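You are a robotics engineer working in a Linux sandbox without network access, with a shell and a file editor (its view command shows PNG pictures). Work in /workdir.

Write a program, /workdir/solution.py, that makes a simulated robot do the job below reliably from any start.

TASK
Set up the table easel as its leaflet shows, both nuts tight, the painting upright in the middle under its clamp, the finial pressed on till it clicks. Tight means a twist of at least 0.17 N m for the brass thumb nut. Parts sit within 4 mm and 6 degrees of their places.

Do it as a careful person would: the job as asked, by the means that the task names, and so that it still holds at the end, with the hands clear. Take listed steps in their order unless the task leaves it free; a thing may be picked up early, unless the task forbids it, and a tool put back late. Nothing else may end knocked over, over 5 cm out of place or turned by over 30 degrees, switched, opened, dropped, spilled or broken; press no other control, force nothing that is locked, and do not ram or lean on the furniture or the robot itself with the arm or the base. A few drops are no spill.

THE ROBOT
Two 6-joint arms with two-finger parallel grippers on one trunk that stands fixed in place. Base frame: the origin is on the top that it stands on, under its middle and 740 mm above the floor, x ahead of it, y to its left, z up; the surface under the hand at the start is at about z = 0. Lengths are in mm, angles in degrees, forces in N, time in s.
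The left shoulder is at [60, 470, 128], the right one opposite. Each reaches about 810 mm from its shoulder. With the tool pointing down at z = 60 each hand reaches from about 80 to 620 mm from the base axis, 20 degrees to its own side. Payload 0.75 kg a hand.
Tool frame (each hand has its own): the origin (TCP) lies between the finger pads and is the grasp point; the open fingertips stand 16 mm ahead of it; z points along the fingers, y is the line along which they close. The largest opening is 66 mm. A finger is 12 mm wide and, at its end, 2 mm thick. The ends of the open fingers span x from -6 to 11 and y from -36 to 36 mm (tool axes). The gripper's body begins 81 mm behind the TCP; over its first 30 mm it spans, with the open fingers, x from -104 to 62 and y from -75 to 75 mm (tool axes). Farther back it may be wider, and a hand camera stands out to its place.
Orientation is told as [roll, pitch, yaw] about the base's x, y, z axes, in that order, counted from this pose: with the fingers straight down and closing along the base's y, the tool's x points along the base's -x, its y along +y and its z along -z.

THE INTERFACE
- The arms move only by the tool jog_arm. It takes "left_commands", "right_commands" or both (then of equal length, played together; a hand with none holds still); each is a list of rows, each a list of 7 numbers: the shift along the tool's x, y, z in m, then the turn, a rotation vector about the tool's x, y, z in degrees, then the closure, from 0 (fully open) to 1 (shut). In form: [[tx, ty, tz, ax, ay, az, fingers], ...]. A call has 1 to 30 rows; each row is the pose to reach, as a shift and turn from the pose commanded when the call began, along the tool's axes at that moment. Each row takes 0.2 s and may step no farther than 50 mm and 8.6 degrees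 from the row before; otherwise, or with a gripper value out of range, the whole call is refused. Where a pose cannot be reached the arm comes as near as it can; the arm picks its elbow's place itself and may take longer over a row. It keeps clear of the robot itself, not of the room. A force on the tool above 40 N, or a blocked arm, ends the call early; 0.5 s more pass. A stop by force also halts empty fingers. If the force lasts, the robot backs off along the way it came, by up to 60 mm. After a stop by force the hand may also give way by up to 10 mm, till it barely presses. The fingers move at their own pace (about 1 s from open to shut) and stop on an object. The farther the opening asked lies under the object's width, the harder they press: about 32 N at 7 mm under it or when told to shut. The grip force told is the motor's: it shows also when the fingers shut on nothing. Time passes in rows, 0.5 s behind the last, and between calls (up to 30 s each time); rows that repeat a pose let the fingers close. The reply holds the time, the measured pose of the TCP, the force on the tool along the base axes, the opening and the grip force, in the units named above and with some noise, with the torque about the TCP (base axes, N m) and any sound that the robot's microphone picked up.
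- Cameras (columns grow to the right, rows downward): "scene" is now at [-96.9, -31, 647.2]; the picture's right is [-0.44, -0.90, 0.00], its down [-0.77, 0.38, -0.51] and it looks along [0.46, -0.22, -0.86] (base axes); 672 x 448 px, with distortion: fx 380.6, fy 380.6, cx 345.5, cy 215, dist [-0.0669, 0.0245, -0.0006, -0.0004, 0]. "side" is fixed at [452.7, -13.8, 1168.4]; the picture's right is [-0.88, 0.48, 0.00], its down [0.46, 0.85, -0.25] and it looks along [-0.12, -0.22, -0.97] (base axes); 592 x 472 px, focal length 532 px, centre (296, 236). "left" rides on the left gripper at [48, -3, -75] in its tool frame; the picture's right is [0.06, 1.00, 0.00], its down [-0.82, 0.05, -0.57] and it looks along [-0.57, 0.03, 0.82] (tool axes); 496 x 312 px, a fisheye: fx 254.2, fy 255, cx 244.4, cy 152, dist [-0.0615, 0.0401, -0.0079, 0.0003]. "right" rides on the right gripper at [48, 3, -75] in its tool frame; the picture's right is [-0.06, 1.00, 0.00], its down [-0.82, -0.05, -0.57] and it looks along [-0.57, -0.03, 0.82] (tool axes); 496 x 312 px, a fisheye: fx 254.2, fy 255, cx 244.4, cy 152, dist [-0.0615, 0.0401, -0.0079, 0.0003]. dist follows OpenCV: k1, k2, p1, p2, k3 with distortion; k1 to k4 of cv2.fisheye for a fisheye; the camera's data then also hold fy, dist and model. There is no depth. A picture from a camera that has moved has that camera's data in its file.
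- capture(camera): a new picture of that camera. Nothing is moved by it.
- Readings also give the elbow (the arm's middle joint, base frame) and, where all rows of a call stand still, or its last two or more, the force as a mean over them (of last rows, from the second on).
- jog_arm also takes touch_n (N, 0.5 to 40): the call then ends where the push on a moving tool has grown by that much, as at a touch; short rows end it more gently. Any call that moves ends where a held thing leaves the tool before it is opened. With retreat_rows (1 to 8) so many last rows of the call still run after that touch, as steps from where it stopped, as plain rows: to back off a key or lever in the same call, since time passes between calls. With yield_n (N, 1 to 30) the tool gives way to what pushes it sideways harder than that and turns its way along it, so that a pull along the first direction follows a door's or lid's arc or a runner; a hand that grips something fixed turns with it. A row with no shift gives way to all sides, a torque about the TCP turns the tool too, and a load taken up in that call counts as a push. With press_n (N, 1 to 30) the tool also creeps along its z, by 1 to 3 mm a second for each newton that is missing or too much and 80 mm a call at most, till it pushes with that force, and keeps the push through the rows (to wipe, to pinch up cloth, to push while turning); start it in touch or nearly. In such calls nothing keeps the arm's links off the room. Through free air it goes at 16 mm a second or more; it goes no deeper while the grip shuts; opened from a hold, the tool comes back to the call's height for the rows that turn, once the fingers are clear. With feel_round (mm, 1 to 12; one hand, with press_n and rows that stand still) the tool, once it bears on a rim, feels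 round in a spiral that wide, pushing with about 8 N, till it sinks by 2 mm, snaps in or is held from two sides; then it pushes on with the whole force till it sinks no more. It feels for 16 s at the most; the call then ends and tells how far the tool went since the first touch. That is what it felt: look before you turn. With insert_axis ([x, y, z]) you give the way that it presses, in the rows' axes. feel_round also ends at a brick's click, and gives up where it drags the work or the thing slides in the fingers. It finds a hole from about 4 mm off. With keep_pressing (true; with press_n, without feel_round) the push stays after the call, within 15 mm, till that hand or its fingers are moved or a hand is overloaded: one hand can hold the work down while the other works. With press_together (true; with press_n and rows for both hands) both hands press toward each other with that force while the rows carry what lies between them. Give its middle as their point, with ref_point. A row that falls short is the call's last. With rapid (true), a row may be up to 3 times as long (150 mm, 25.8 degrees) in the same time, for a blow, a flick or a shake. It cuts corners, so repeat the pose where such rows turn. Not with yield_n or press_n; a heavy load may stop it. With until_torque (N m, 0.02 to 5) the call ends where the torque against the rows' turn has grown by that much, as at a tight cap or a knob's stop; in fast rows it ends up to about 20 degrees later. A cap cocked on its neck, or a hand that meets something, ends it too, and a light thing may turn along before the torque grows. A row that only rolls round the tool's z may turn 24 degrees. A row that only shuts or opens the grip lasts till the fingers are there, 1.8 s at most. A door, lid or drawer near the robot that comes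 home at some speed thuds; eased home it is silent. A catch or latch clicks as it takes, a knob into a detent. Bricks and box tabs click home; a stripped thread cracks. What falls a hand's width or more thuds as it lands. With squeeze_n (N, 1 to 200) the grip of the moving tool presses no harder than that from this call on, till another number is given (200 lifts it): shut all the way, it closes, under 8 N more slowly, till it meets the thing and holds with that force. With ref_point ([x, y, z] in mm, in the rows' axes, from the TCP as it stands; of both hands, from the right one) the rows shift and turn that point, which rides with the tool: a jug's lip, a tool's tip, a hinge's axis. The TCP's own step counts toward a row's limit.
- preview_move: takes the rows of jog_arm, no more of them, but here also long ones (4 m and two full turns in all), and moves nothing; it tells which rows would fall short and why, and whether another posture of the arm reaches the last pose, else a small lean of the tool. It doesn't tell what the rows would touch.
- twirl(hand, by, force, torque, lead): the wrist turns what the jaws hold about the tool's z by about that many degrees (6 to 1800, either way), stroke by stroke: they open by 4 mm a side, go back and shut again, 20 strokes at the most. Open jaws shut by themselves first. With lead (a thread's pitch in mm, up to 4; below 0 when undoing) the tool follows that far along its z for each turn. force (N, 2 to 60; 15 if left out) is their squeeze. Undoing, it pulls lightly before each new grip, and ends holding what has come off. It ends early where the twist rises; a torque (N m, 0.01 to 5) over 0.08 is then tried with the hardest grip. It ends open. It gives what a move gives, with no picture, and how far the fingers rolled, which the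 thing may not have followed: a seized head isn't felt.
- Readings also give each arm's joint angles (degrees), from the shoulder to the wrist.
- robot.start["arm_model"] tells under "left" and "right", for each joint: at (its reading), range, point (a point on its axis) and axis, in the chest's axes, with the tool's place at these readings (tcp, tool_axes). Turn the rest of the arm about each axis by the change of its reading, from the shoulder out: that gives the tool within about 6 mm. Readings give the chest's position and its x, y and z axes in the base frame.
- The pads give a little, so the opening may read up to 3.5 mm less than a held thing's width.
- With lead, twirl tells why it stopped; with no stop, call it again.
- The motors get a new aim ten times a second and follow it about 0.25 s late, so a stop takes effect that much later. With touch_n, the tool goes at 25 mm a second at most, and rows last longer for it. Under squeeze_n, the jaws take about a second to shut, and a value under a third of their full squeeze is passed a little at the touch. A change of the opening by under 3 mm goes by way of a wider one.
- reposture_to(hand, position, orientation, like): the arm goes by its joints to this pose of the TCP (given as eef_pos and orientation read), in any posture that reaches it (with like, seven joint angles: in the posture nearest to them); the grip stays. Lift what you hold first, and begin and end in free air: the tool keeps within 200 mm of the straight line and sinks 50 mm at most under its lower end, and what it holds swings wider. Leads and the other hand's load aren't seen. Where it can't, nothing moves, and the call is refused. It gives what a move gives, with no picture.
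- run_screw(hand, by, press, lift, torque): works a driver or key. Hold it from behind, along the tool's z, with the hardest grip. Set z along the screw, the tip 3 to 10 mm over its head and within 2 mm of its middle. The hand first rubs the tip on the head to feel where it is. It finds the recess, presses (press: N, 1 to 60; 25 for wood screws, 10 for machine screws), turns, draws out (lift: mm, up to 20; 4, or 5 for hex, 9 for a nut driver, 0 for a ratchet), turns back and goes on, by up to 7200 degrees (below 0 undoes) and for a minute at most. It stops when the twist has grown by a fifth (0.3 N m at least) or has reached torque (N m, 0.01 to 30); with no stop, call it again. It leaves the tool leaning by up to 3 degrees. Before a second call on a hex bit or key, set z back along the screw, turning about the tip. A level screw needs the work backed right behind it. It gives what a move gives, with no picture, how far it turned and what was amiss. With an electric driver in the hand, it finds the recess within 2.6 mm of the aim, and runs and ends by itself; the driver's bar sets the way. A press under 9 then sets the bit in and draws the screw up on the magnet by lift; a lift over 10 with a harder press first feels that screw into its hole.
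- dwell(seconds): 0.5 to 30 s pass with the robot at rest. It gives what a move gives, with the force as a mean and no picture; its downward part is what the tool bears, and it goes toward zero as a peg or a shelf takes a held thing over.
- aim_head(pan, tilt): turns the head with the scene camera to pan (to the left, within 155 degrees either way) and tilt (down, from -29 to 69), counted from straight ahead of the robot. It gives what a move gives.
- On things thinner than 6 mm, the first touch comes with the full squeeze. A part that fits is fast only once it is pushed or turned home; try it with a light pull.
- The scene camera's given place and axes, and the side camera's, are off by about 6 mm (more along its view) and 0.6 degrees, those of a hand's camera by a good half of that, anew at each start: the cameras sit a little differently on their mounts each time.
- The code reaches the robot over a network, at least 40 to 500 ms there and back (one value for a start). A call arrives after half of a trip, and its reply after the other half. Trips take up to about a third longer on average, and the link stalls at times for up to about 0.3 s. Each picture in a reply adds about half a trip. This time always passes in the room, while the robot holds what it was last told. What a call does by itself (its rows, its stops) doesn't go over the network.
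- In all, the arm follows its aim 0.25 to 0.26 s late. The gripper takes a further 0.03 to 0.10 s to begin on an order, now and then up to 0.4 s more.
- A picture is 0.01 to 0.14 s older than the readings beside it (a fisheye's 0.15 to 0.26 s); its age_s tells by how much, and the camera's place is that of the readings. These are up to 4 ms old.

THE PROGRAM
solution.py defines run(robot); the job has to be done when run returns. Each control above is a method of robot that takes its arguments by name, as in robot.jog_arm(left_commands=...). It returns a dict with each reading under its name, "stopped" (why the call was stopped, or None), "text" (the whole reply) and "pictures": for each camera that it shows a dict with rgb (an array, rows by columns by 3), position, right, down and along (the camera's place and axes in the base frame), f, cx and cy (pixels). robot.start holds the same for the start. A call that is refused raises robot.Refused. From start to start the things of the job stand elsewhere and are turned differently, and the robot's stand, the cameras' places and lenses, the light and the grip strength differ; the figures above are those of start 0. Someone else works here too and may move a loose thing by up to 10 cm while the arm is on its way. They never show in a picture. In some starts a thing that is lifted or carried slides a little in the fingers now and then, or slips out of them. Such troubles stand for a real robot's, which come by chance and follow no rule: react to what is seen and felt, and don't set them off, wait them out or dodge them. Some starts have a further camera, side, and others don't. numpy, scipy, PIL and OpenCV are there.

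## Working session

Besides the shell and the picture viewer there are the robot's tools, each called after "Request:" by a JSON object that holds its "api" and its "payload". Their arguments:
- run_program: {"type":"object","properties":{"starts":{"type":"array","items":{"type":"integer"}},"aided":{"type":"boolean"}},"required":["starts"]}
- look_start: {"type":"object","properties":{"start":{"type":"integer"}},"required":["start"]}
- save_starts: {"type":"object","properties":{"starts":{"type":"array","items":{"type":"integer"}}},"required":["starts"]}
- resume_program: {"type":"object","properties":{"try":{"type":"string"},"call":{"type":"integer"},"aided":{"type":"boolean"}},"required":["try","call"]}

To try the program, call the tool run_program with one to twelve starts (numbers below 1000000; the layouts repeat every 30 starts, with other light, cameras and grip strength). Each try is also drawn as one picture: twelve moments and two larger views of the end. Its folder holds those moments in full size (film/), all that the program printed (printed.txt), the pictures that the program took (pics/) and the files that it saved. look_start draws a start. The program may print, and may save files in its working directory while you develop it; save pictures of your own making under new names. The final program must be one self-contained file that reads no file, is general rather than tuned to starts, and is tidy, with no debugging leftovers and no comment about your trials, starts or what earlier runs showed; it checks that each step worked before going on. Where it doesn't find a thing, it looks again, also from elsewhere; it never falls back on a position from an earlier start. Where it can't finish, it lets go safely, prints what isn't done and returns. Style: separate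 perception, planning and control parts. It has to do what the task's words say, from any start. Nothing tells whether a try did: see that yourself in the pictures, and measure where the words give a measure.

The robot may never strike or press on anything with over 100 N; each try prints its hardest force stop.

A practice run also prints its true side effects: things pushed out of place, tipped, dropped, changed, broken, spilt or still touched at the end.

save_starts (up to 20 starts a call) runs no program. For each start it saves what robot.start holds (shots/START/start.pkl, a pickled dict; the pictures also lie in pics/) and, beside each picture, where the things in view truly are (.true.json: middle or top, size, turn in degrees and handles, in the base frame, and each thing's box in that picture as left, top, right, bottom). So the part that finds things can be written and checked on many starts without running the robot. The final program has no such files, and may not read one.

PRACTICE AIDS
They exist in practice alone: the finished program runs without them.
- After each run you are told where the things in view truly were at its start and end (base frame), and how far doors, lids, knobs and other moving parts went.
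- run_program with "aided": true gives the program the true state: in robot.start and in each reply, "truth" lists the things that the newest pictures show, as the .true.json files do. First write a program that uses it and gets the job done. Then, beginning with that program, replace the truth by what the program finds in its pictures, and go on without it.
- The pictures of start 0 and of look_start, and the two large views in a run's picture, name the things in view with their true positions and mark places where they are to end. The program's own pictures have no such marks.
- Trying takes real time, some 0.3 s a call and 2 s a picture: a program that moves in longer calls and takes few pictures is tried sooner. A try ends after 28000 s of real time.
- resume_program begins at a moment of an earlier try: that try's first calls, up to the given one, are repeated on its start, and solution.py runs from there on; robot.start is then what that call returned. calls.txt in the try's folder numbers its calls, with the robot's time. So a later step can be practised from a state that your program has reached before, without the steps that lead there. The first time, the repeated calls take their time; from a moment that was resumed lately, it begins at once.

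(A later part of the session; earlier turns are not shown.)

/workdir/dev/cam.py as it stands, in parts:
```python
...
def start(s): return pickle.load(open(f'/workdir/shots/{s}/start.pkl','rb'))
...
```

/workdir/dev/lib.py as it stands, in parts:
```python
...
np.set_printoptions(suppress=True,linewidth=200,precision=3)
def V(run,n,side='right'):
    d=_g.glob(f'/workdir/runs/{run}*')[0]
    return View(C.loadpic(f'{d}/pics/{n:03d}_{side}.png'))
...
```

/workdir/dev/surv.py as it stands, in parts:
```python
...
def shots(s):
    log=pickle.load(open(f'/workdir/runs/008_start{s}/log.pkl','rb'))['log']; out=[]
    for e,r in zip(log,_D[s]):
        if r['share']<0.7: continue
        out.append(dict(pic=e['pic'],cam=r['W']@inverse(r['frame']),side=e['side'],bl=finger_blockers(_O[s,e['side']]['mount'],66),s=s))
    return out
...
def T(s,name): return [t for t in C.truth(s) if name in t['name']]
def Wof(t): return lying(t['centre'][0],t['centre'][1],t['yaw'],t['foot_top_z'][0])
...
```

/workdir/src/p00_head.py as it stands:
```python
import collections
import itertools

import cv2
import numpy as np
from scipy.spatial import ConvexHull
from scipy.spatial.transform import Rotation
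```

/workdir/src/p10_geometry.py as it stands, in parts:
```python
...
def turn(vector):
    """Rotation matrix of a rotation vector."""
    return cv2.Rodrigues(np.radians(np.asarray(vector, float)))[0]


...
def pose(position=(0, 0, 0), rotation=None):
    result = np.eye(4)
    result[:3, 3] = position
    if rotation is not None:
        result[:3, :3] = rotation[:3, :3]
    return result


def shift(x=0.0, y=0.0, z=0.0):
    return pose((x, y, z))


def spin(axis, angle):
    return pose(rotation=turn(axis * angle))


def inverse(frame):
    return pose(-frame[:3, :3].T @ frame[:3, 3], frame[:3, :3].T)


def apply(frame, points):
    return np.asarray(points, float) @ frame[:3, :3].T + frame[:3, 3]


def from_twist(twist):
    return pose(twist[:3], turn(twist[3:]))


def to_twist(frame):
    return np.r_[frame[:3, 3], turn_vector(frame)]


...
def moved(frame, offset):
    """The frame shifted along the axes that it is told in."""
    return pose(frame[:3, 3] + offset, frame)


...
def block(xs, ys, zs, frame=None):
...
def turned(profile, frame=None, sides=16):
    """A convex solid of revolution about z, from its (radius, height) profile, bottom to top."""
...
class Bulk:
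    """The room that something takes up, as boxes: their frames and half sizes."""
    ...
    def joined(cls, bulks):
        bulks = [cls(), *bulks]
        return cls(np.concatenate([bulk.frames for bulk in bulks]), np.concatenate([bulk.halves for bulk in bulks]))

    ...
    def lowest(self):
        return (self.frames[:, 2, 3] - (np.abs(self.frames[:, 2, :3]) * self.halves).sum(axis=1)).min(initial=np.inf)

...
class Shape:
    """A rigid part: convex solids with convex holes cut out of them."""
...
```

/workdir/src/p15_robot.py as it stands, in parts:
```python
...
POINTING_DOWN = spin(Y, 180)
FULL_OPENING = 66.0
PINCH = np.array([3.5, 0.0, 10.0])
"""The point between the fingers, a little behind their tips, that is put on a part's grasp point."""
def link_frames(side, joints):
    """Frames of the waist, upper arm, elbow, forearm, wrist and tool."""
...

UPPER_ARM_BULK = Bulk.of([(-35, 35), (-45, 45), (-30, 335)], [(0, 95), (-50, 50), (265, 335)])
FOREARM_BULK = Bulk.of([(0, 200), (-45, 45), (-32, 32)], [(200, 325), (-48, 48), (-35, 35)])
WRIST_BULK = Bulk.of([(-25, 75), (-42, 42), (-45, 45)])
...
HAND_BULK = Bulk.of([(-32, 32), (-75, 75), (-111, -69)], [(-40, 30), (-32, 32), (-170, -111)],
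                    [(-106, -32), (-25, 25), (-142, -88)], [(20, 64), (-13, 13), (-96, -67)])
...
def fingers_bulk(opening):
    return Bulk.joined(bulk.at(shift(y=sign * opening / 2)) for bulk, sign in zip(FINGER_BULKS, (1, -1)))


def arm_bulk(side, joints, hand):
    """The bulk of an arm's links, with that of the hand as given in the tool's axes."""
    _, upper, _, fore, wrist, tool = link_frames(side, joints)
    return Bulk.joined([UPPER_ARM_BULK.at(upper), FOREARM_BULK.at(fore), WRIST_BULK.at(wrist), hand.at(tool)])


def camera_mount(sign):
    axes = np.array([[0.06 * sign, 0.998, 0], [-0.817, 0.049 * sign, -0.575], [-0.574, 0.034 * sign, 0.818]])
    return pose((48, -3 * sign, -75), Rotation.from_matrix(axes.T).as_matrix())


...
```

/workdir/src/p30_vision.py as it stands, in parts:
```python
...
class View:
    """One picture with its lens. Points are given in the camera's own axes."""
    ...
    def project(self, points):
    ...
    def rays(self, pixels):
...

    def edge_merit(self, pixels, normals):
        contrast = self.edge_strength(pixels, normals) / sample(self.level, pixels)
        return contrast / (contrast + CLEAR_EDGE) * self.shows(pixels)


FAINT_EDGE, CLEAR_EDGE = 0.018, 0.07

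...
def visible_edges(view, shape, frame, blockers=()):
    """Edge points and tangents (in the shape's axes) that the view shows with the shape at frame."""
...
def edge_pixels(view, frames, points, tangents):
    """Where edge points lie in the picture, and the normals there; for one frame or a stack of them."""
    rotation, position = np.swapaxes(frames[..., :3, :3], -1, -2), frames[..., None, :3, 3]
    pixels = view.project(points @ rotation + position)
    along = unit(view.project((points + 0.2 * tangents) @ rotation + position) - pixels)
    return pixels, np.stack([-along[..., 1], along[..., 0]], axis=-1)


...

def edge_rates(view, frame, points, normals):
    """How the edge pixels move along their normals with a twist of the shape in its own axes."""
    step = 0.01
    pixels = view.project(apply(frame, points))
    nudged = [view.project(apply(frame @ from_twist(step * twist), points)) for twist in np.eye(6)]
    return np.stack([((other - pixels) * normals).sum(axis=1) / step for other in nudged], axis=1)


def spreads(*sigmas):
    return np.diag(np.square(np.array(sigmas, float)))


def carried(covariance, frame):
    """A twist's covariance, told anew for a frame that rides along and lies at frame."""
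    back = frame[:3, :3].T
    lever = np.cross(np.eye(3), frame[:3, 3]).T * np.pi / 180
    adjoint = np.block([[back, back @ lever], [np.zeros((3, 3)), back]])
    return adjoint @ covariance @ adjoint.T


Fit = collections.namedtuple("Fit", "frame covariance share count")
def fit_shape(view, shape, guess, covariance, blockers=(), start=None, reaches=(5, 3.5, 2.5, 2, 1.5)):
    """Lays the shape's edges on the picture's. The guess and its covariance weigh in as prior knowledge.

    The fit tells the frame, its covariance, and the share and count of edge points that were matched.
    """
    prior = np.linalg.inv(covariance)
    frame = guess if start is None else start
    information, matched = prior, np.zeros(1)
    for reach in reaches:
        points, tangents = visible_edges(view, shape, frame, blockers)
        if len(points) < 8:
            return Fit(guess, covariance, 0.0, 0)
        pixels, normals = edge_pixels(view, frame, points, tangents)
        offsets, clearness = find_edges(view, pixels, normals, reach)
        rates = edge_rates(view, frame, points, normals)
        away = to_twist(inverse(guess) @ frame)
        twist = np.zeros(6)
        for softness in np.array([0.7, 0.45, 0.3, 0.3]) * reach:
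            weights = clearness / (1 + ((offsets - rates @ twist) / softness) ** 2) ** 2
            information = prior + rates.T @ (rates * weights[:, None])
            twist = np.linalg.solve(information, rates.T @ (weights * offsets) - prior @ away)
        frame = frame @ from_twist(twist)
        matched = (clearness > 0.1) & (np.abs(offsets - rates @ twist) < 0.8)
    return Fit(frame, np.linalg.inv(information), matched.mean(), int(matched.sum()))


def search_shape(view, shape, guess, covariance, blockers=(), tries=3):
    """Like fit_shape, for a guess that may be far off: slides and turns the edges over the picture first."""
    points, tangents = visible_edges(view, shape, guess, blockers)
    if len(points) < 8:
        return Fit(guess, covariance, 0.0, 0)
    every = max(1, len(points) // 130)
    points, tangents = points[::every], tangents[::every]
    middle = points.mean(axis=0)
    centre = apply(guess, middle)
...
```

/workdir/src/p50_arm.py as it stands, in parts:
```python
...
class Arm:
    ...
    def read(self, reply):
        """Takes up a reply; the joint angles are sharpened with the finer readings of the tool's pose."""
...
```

```bash
cd /workdir; cat > src/p20_parts.py <<'E'
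# ----------------------------------------------------------------------------
# The kit: its parts, how they may be gripped, and the leaflet's steps
# A part's axes: origin in the middle of its foot, x to the right, y to the back, z up.
# ----------------------------------------------------------------------------
Grasp = collections.namedtuple("Grasp", "tool width cost")


def grasps(point, width, yaws, tilts, cost=0.0, pinch=PINCH):
    """Ways to pinch a part at a point: at yaw 0 the fingers close along its y; a tilt raises the hand's camera."""
    result = []
    for yaw, tilt in itertools.product(yaws, tilts):
        hand = spin(Z, yaw) @ POINTING_DOWN @ spin(Y, tilt) @ pose(-pinch)
        height = max(point[2], TIP_CLEARANCE - fingers_bulk(width).at(hand).lowest())
        result.append(Grasp(shift(point[0], point[1], height) @ hand, width, cost + abs(tilt) / 30))
    return result


class Kind:
    """A sort of part. Its symmetry is the turn about z that leaves it as it was, 0 for a round one."""

    def __init__(self, name, shape, colour, symmetry, ways=()):
        self.name, self.shape, self.colour, self.symmetry = name, shape, colour, symmetry
        self.turns = [spin(Z, yaw) for yaw in np.arange(0, 360, symmetry or 15)]
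        self.grasps = [grasp for grasp in ways if HAND_BULK.at(grasp.tool).gap(shape.bulk) > 3]


TIP_CLEARANCE = 2.5
SLIGHT, STEEP = (0, 15, -15, 28, -28), (0, 15, -15, 30, -30, 45, -45, 60, -60)
BEAM = shift(0, 22.5, 50) @ spin(X, -10)
POST_XS = (-50.0, 50.0)
RED_HOLE, BLUE_HOLE, RECESS = (68.0, -60.5), (96.0, -36.5), (-75.0, -52.5)

BASE = Kind("base", Shape(
    [bar(224, 165, (0, 20)), bar(150, 34, (-38, 0), frame=BEAM)],
    [*(bar(17, 17, (-25, 0), x, 0, BEAM) for x in POST_XS), rod(9, (4, 20), *RED_HOLE), rod(9, (4, 20), *BLUE_HOLE),
     rod(42, (8.5, 20), *RECESS)]), "light wood", 360)
POST = Kind("post", Shape([bar(16, 16, (0, 128)), rod(5.8, (128, 155))]), "light wood", 90,
            grasps((0, 0, 112), 16, [0], STEEP))
COLLAR = Kind("collar", Shape([bar(26, 26, (0, 22))], [bar(17.5, 17.5, (0, 22))]), "dark wood", 90,
              grasps((0, 0, 13), 26, [0], SLIGHT + (-40,)))
LEDGE = Kind("ledge", Shape(
    [block((-80, 80), (-2.4, 25), (0, 16)), block((-80, 80), (-25, -2.4), (0, 10)), block((-80, 80), (-25, -20), (10, 16))],
    [*(bar(18, 17.2, (0, 16), x, 11) for x in POST_XS), bar(23.6, 13.2, (4.5, 16), 0, 11)]), "light wood", 360,
             grasps((0, 0, 9), 50, [0, 180], SLIGHT))
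RAIL = Kind("head rail", Shape([bar(136, 26.6, (0, 14))], [*(rod(7.2, (0, 14), x) for x in POST_XS), bar(23.6, 13.2, (0, 14))]),
            "light wood", 180, grasps((0, 0, 9), 26.6, [0], SLIGHT))
NUT = Kind("nut", Shape([rod(23.5, (0, 14))], [rod(6.4, (0, 14))]), "brass", 0,
           grasps((0, 0, 10), 23.5, [0], [0], pinch=PINCH * Z))
MAST = Kind("mast", Shape([bar(22, 12, (0, 187.5)), rod(7, (187.5, 200))]), "dark wood", 180,
            grasps((0, 0, 165), 22, [90], STEEP) + grasps((0, 0, 165), 12, [0], STEEP))
PAINTING = Kind("painting", Shape([bar(130, 14, (0, 150))]), "painted", 360,
                [grasp for x in (-42, 42) for grasp in grasps((x, 0, 134), 14, [0, 180], STEEP + (75, -75))])
CLAMP = Kind("clamp", Shape(
    [block((-20, 20), (-1.8, 24.5), (0, 20)), block((-20, 20), (-19.7, -1.8), (5.5, 20)),
     block((-20, 20), (-24.5, -19.7), (0, 20))], [bar(23.8, 13.7, (0, 20), 0, 11.5)]), "light wood", 360,
             grasps((0, 4, 12), 40, [90, 270], SLIGHT) + grasps((0, 0, 12), 49, [0, 180], SLIGHT, cost=1))
FINIAL = Kind("finial", Shape([turned([(9, 0), (11, 7), (10.3, 13), (7.5, 18), (3, 21)])]), "light wood", 0,
              grasps((0, 0, 9), 22, [0], SLIGHT))
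DIPPER = Kind("dipper", Shape([turned([(19.3, 0), (20, 38)])], [rod(33, (4, 38))]), "green", 0,
              grasps((0, 0, 27), 40, [0], SLIGHT + (40, -40)))
BRUSH_SHAPE = Shape([rod(7.3, (0, 88)), turned([(3.65, 88), (3, 107)]), turned([(3, 107), (3.5, 115), (0.8, 128)])])
RED_BRUSH, BLUE_BRUSH = (Kind(colour + " brush", BRUSH_SHAPE, colour, 0, grasps((0, 0, 76), 7.3, [0], STEEP))
                         for colour in ("red", "blue"))
RACK = Kind("rack", Shape([bar(60, 260, (0, 26))]), "white", 180)
STAND = Kind("stand", Shape([bar(90, 50, (0, 25))]), "white", 180)
IN_RACK = [(RED_BRUSH, -105.7), (BLUE_BRUSH, -60.7), (POST, -10.7), (POST, 44.3), (MAST, 99.3)]
RACK_FLOOR, STAND_FLOOR = 6.0, 8.0

Step = collections.namedtuple("Step", "name kind place bearings entry slide")
"""A part's place in the base's axes, the parts that guide it there (with a point of each), how far above its
place it first meets them, and how far it may be left to slide down by itself."""


def on_beam(name, kind, place, bearings, entry, slide=0.0):
    return Step(name, kind, BEAM @ shift(*place), [(other, apply(BEAM, point)) for other, point in bearings], entry, slide)


def on_base(name, kind, place, entry):
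    return Step(name, kind, shift(*place), [("base", np.array(place))], entry, 0.0)


HANDS = list(zip(("left", "right"), POST_XS))
POST_TOPS = [(hand + " post", (x, 0, 115)) for hand, x in HANDS]
STEPS = [
    *(on_beam(hand + " post", POST, (x, 0, -25), [("base", (x, 0, 0))], 25) for hand, x in HANDS),
    *(on_beam(hand + " collar", COLLAR, (x, 0, 0), [top], 130, 45) for (hand, x), top in zip(HANDS, POST_TOPS)),
    on_beam("ledge", LEDGE, (0, -11, 22), POST_TOPS, 108, 40),
    on_beam("head rail", RAIL, (0, 0, 103), POST_TOPS, 27),
    *(on_beam(hand + " nut", NUT, (x, 0, 117), [top], 13) for (hand, x), top in zip(HANDS, POST_TOPS)),
    on_beam("mast", MAST, (0, 0, 26.5), [("head rail", (0, 0, 110)), ("ledge", (0, 0, 32))], 91),
    on_beam("painting", PAINTING, (0, -22.2, 32), [("ledge", (0, -22, 32))], 6),
    on_beam("clamp", CLAMP, (0, -11.5, 176.5), [("mast", (0, 0, 215))], 50),
    on_beam("finial", FINIAL, (0, 0, 214), [("mast", (0, 0, 220))], 12.5),
    on_base("dipper", DIPPER, (*RECESS, 8.5), 11.5),
    on_base("red brush", RED_BRUSH, (*RED_HOLE, 4), 16),
    on_base("blue brush", BLUE_BRUSH, (*BLUE_HOLE, 4), 16)]
E
python3 - <<'E'
import re
p='/workdir/src/p15_robot.py'; s=open(p).read()
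s=s.replace("PINCH = np.array([3.5, 0.0, 10.0])","PINCH = np.array([2.5, 0.0, 10.0])")
a=s.index("UPPER_ARM_BULK ="); b=s.index("FOREARM_BULK =")
s=s[:a]+"UPPER_ARM_BULK = Bulk.of([(-50, 35), (-50, 50), (140, 345)], [(0, 95), (-50, 50), (265, 335)])\n"+s[b:]
a=s.index("def arm_bulk"); b=s.index("def camera_mount")
s=s[:a]+'''def arm_bulk(side, joints):
    """The bulk of an arm's links and of its hand, all but the fingers."""
    _, upper, _, fore, wrist, tool = link_frames(side, joints)
    return Bulk.joined([UPPER_ARM_BULK.at(upper), FOREARM_BULK.at(fore), WRIST_BULK.at(wrist), HAND_BULK.at(tool)])


'''+s[b:]
open(p,'w').write(s)
p='/workdir/src/p30_vision.py'; s=open(p).read()
a=s.index("    def edge_merit"); b=s.index("FAINT_EDGE, CLEAR_EDGE =")
s=s[:a]+'''    @functools.cached_property
    def edge_merits(self):
        """For each direction of the normal, a map of how much each pixel looks like an edge (0 to 1)."""
        along_x, along_y = (cv2.resize(slope, tuple(self.size), interpolation=cv2.INTER_AREA) for slope in self.slopes)
        xx, xy, yy = ((a * b).sum(axis=2) for a, b in ((along_x, along_x), (along_x, along_y), (along_y, along_y)))
        maps = []
        for angle in np.arange(DIRECTIONS) * np.pi / DIRECTIONS:
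            cos, sin = np.float32(np.cos(angle)), np.float32(np.sin(angle))
            across = np.maximum(xx * cos * cos + 2 * xy * cos * sin + yy * sin * sin, 0)
            contrast = np.maximum(np.sqrt(across) - 0.7 * np.sqrt(np.maximum(xx + yy - across, 0)), 0) / self.level
            maps.append(np.pad(contrast / (contrast + CLEAR_EDGE), MARGIN))
        return np.array(maps)

    def slid_merits(self, pixels, normals, extent):
        """The mean merit of edge pixels, for every slide of them all by up to extent (columns, rows)."""
        direction = np.round(np.arctan2(normals[:, 1], normals[:, 0]) * DIRECTIONS / np.pi).astype(int) % DIRECTIONS
        windows = np.lib.stride_tricks.sliding_window_view(self.edge_merits, tuple(2 * extent[::-1] + 1), axis=(1, 2))
        corner = np.clip(np.round(pixels).astype(int) + MARGIN - extent, 0, np.array(windows.shape[2:0:-1]) - 1)
        return windows[direction, corner[:, 1], corner[:, 0]].mean(axis=0)


DIRECTIONS, MARGIN = 12, 60
'''+s[b:]
a=s.index("def search_shape")
s=s[:a]+'''def pixel_rates(view, frame, points):
    """How points move in the picture with a twist of their shape: an array of points by 2 by 6."""
    pixels = view.project(apply(frame, points))
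    return np.stack([view.project(apply(frame @ from_twist(0.01 * twist), points)) - pixels for twist in np.eye(6)], -1) / 0.01


def search_shape(view, shape, guess, covariance, blockers=(), tries=3):
    """Like fit_shape, for a guess that may be far off: first slides the edges over the picture, in steps along
    the doubt that changes their pattern the most."""
    points, tangents = visible_edges(view, shape, guess, blockers)
    if len(points) < 8:
        return Fit(guess, covariance, 0.0, 0)
    every = max(1, len(points) // 150)
    points, tangents = points[::every], tangents[::every]
    root = np.linalg.cholesky(covariance)
    rates = pixel_rates(view, guess, points) @ root
    slide_rates = rates.mean(axis=0)
    _, gains, doubts = np.linalg.svd((rates - slide_rates).reshape(-1, 6) / np.sqrt(len(points)), full_matrices=False)
    scatter = slide_rates @ doubts[1:].T @ doubts[1:] @ slide_rates.T + np.eye(2)
    extent = np.minimum(np.ceil(3 * np.sqrt(np.diag(scatter))), MARGIN).astype(int)
    slides = np.stack(np.meshgrid(*(np.arange(-side, side + 1) for side in extent)), axis=-1).reshape(-1, 2)
    distances = np.einsum("ni,ij,nj->n", slides, np.linalg.inv(scatter), slides)
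    twist_for_slide = root @ doubts[1:].T @ doubts[1:] @ slide_rates.T @ np.linalg.inv(scatter)
    count = min(int(2.7 * gains[0] / 1.3), 25)
    starts = []
    for amount in np.arange(-count, count + 1) * 2.7 / (count + 0.5):
        frame = guess @ from_twist(amount * root @ doubts[0])
        pixels, normals = edge_pixels(view, frame, points, tangents)
        scores = view.slid_merits(pixels, normals, extent).ravel() * np.exp(-0.012 * (distances + amount ** 2))
        for _ in range(tries):
            best = scores.argmax()
            starts.append((scores[best], frame, pixels.mean(axis=0) + slides[best], twist_for_slide @ slides[best]))
            scores = scores * (np.abs(slides - slides[best]).max(axis=1) > 3)
    fits = []
    for _, frame, aim, twist in sorted(starts, key=lambda start: -start[0])[:tries]:
        frame = frame @ guess_turned_back(frame, guess, twist)
        centre = apply(frame, points.mean(axis=0))
        miss = aim - view.project(apply(frame, points)).mean(axis=0)
        frame = moved(frame, view.rays(view.project(centre) + miss) * np.linalg.norm(centre) - centre)
        fits.append(fit_shape(view, shape, guess, covariance, blockers, frame))
    prior = np.linalg.inv(covariance)
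    aways = [to_twist(inverse(guess) @ fit.frame) for fit in fits]
    return max(zip(fits, aways), key=lambda pair: pair[0].share - 0.003 * pair[1] @ prior @ pair[1])[0]


def guess_turned_back(frame, guess, twist):
    return pose(frame[:3, :3].T @ guess[:3, :3] @ twist[:3], turn(twist[3:]))
'''
s=s.replace("frame = frame @ guess_turned_back(frame, guess, twist)","frame = moved(frame, guess[:3, :3] @ twist[:3]) @ pose(rotation=turn(twist[3:]))")
s=s[:s.index("\n\ndef guess_turned_back")]
a=s.index("def edge_rates"); b=s.index("def spreads")
a2=s.index("def pixel_rates"); b2=s.index("def search_shape")
pr=s[a2:b2]; s=s[:a]+pr+s[b:a2]+s[b2:]
s=s.replace("rates = edge_rates(view, frame, points, normals)","rates = np.einsum(\"ni,nij->nj\", normals, pixel_rates(view, frame, points))")
open(p,'w').write(s)
p='/workdir/src/p00_head.py'; s=open(p).read(); s=s.replace("import itertools","import functools\nimport itertools"); open(p,'w').write(s)
p='/workdir/dev/lib.py'; s=open(p).read(); s=s.replace("def V(run","def edge_rates(v,fr,P,nm): return np.einsum('ni,nij->nj',nm,pixel_rates(v,fr,P))\ndef V(run"); open(p,'w').write(s)
E
cat > dev/t_search.py <<'E'
import sys,time; sys.path.insert(0,'/workdir/dev')
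from surv import *
rng=np.random.default_rng(0); res=[]
for s in (13,5,23):
    S=shots(s); W=Wof(T(s,'base')[0])
    for o in S[::4]:
        v=View(o['pic']); tr=inverse(o['cam'])@W
        cov=carried(spreads(6,6,6,3,3,3),tr)+spreads(8,8,.1,.1,.1,2)
        g=tr@from_twist(np.linalg.cholesky(cov)@rng.normal(size=6)); t=time.time()
        f=search_shape(v,BASE.shape,g,cov,o['bl']); res.append(np.linalg.norm(to_twist(inverse(tr)@f.frame)[:3]))
        print(s,'%.2f %d %.2fs'%(f.share,f.count,time.time()-t),to_twist(inverse(tr)@f.frame).round(1))
E
python3 dev/t_search.py
```

```text
13 0.89 423 0.25s [-0.  0.  0. -0. -0. -0.]
13 0.86 408 0.22s [ 0. -0.  0. -0. -0. -0.]
13 0.88 505 0.21s [-0. -0. -0. -0. -0. -0.]
13 0.84 500 0.22s [-0.  0. -0.  0.  0.  0.]
13 0.86 471 0.25s [-0.  -0.  -0.1 -0.  -0.   0. ]
13 0.82 562 0.26s [-0.  0. -0.  0.  0.  0.]
13 0.90 445 0.29s [-0.  0. -0.  0. -0.  0.]
13 0.89 441 0.21s [-0.   0.   0.1  0.   0.1  0. ]
13 0.85 432 0.22s [-0. -0.  0. -0.  0.  0.]
13 0.86 419 0.25s [-0.  -0.   0.   0.  -0.1  0. ]
13 0.53 317 0.24s [-6.7 -0.5  2.3 -0.4 -1.8 -0.4]
13 0.45 217 0.25s [-2.1  8.3 -1.6 -3.5  0.   0.2]
13 0.83 493 0.26s [ 0. -0. -0. -0. -0.  0.]
5 0.88 429 0.36s [ 0. -0. -0. -0. -0. -0.]
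5 0.81 404 0.35s [-0.  0. -0.  0. -0.  0.]
5 0.83 434 0.22s [-0.  0. -0. -0.  0.  0.]
5 0.87 514 0.21s [ 0.  -0.  -0.1 -0.  -0.   0. ]
5 0.84 463 0.25s [ 0.  -0.   0.1 -0.1 -0.   0. ]
5 0.86 479 0.21s [-0.  -0.  -0.1 -0.   0.   0. ]
5 0.82 491 0.22s [-0.   0.1 -0.   0.1  0.1  0. ]
5 0.81 425 0.25s [ 0. -0. -0. -0. -0. -0.]
5 0.80 365 0.24s [-0. -0.  0. -0. -0.  0.]
5 0.82 445 0.20s [-0.   0.1 -0.1  0.1  0.2  0.1]
5 0.81 335 0.26s [-0.  0. -0.  0.  0.  0.]
5 0.83 521 0.21s [ 0.1  0.1 -0.1  0.  -0.   0. ]
5 0.89 537 0.21s [-0. -0. -0. -0.  0. -0.]
5 0.87 572 0.21s [-0.  -0.   0.  -0.1  0.  -0. ]
23 0.88 410 0.24s [-0. -0.  0.  0. -0.  0.]
23 0.83 421 0.25s [-0. -0.  0. -0.  0.  0.]
23 0.86 431 0.21s [ 0.   0.  -0.1  0.  -0.1 -0. ]
23 0.81 392 0.26s [-0. -0.  0.  0. -0. -0.]
23 0.88 445 0.28s [-0.   0.   0.1  0.  -0.1 -0. ]
23 0.84 526 0.22s [ 0.   0.1 -0.1  0.1 -0.1 -0. ]
23 0.82 503 0.21s [ 0.  -0.1  0.1 -0.1 -0.1 -0. ]
23 0.87 367 0.29s [ 0. -0.  0. -0. -0.  0.]
23 0.81 452 0.24s [-0.   0.1 -0.1  0.1  0.   0. ]
23 0.85 421 0.24s [-0.   0.  -0.1  0.1 -0.  -0. ]
23 0.88 335 0.21s [0. 0. 0. 0. 0. 0.]
23 0.91 384 0.26s [ 0. -0. -0. -0.  0.  0.]
23 0.86 419 0.24s [ 0.   0.1 -0.1  0.  -0.1 -0. ]
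23 0.78 481 0.22s [-0.1 -0.1  0.1 -0.1  0.1  0. ]
```

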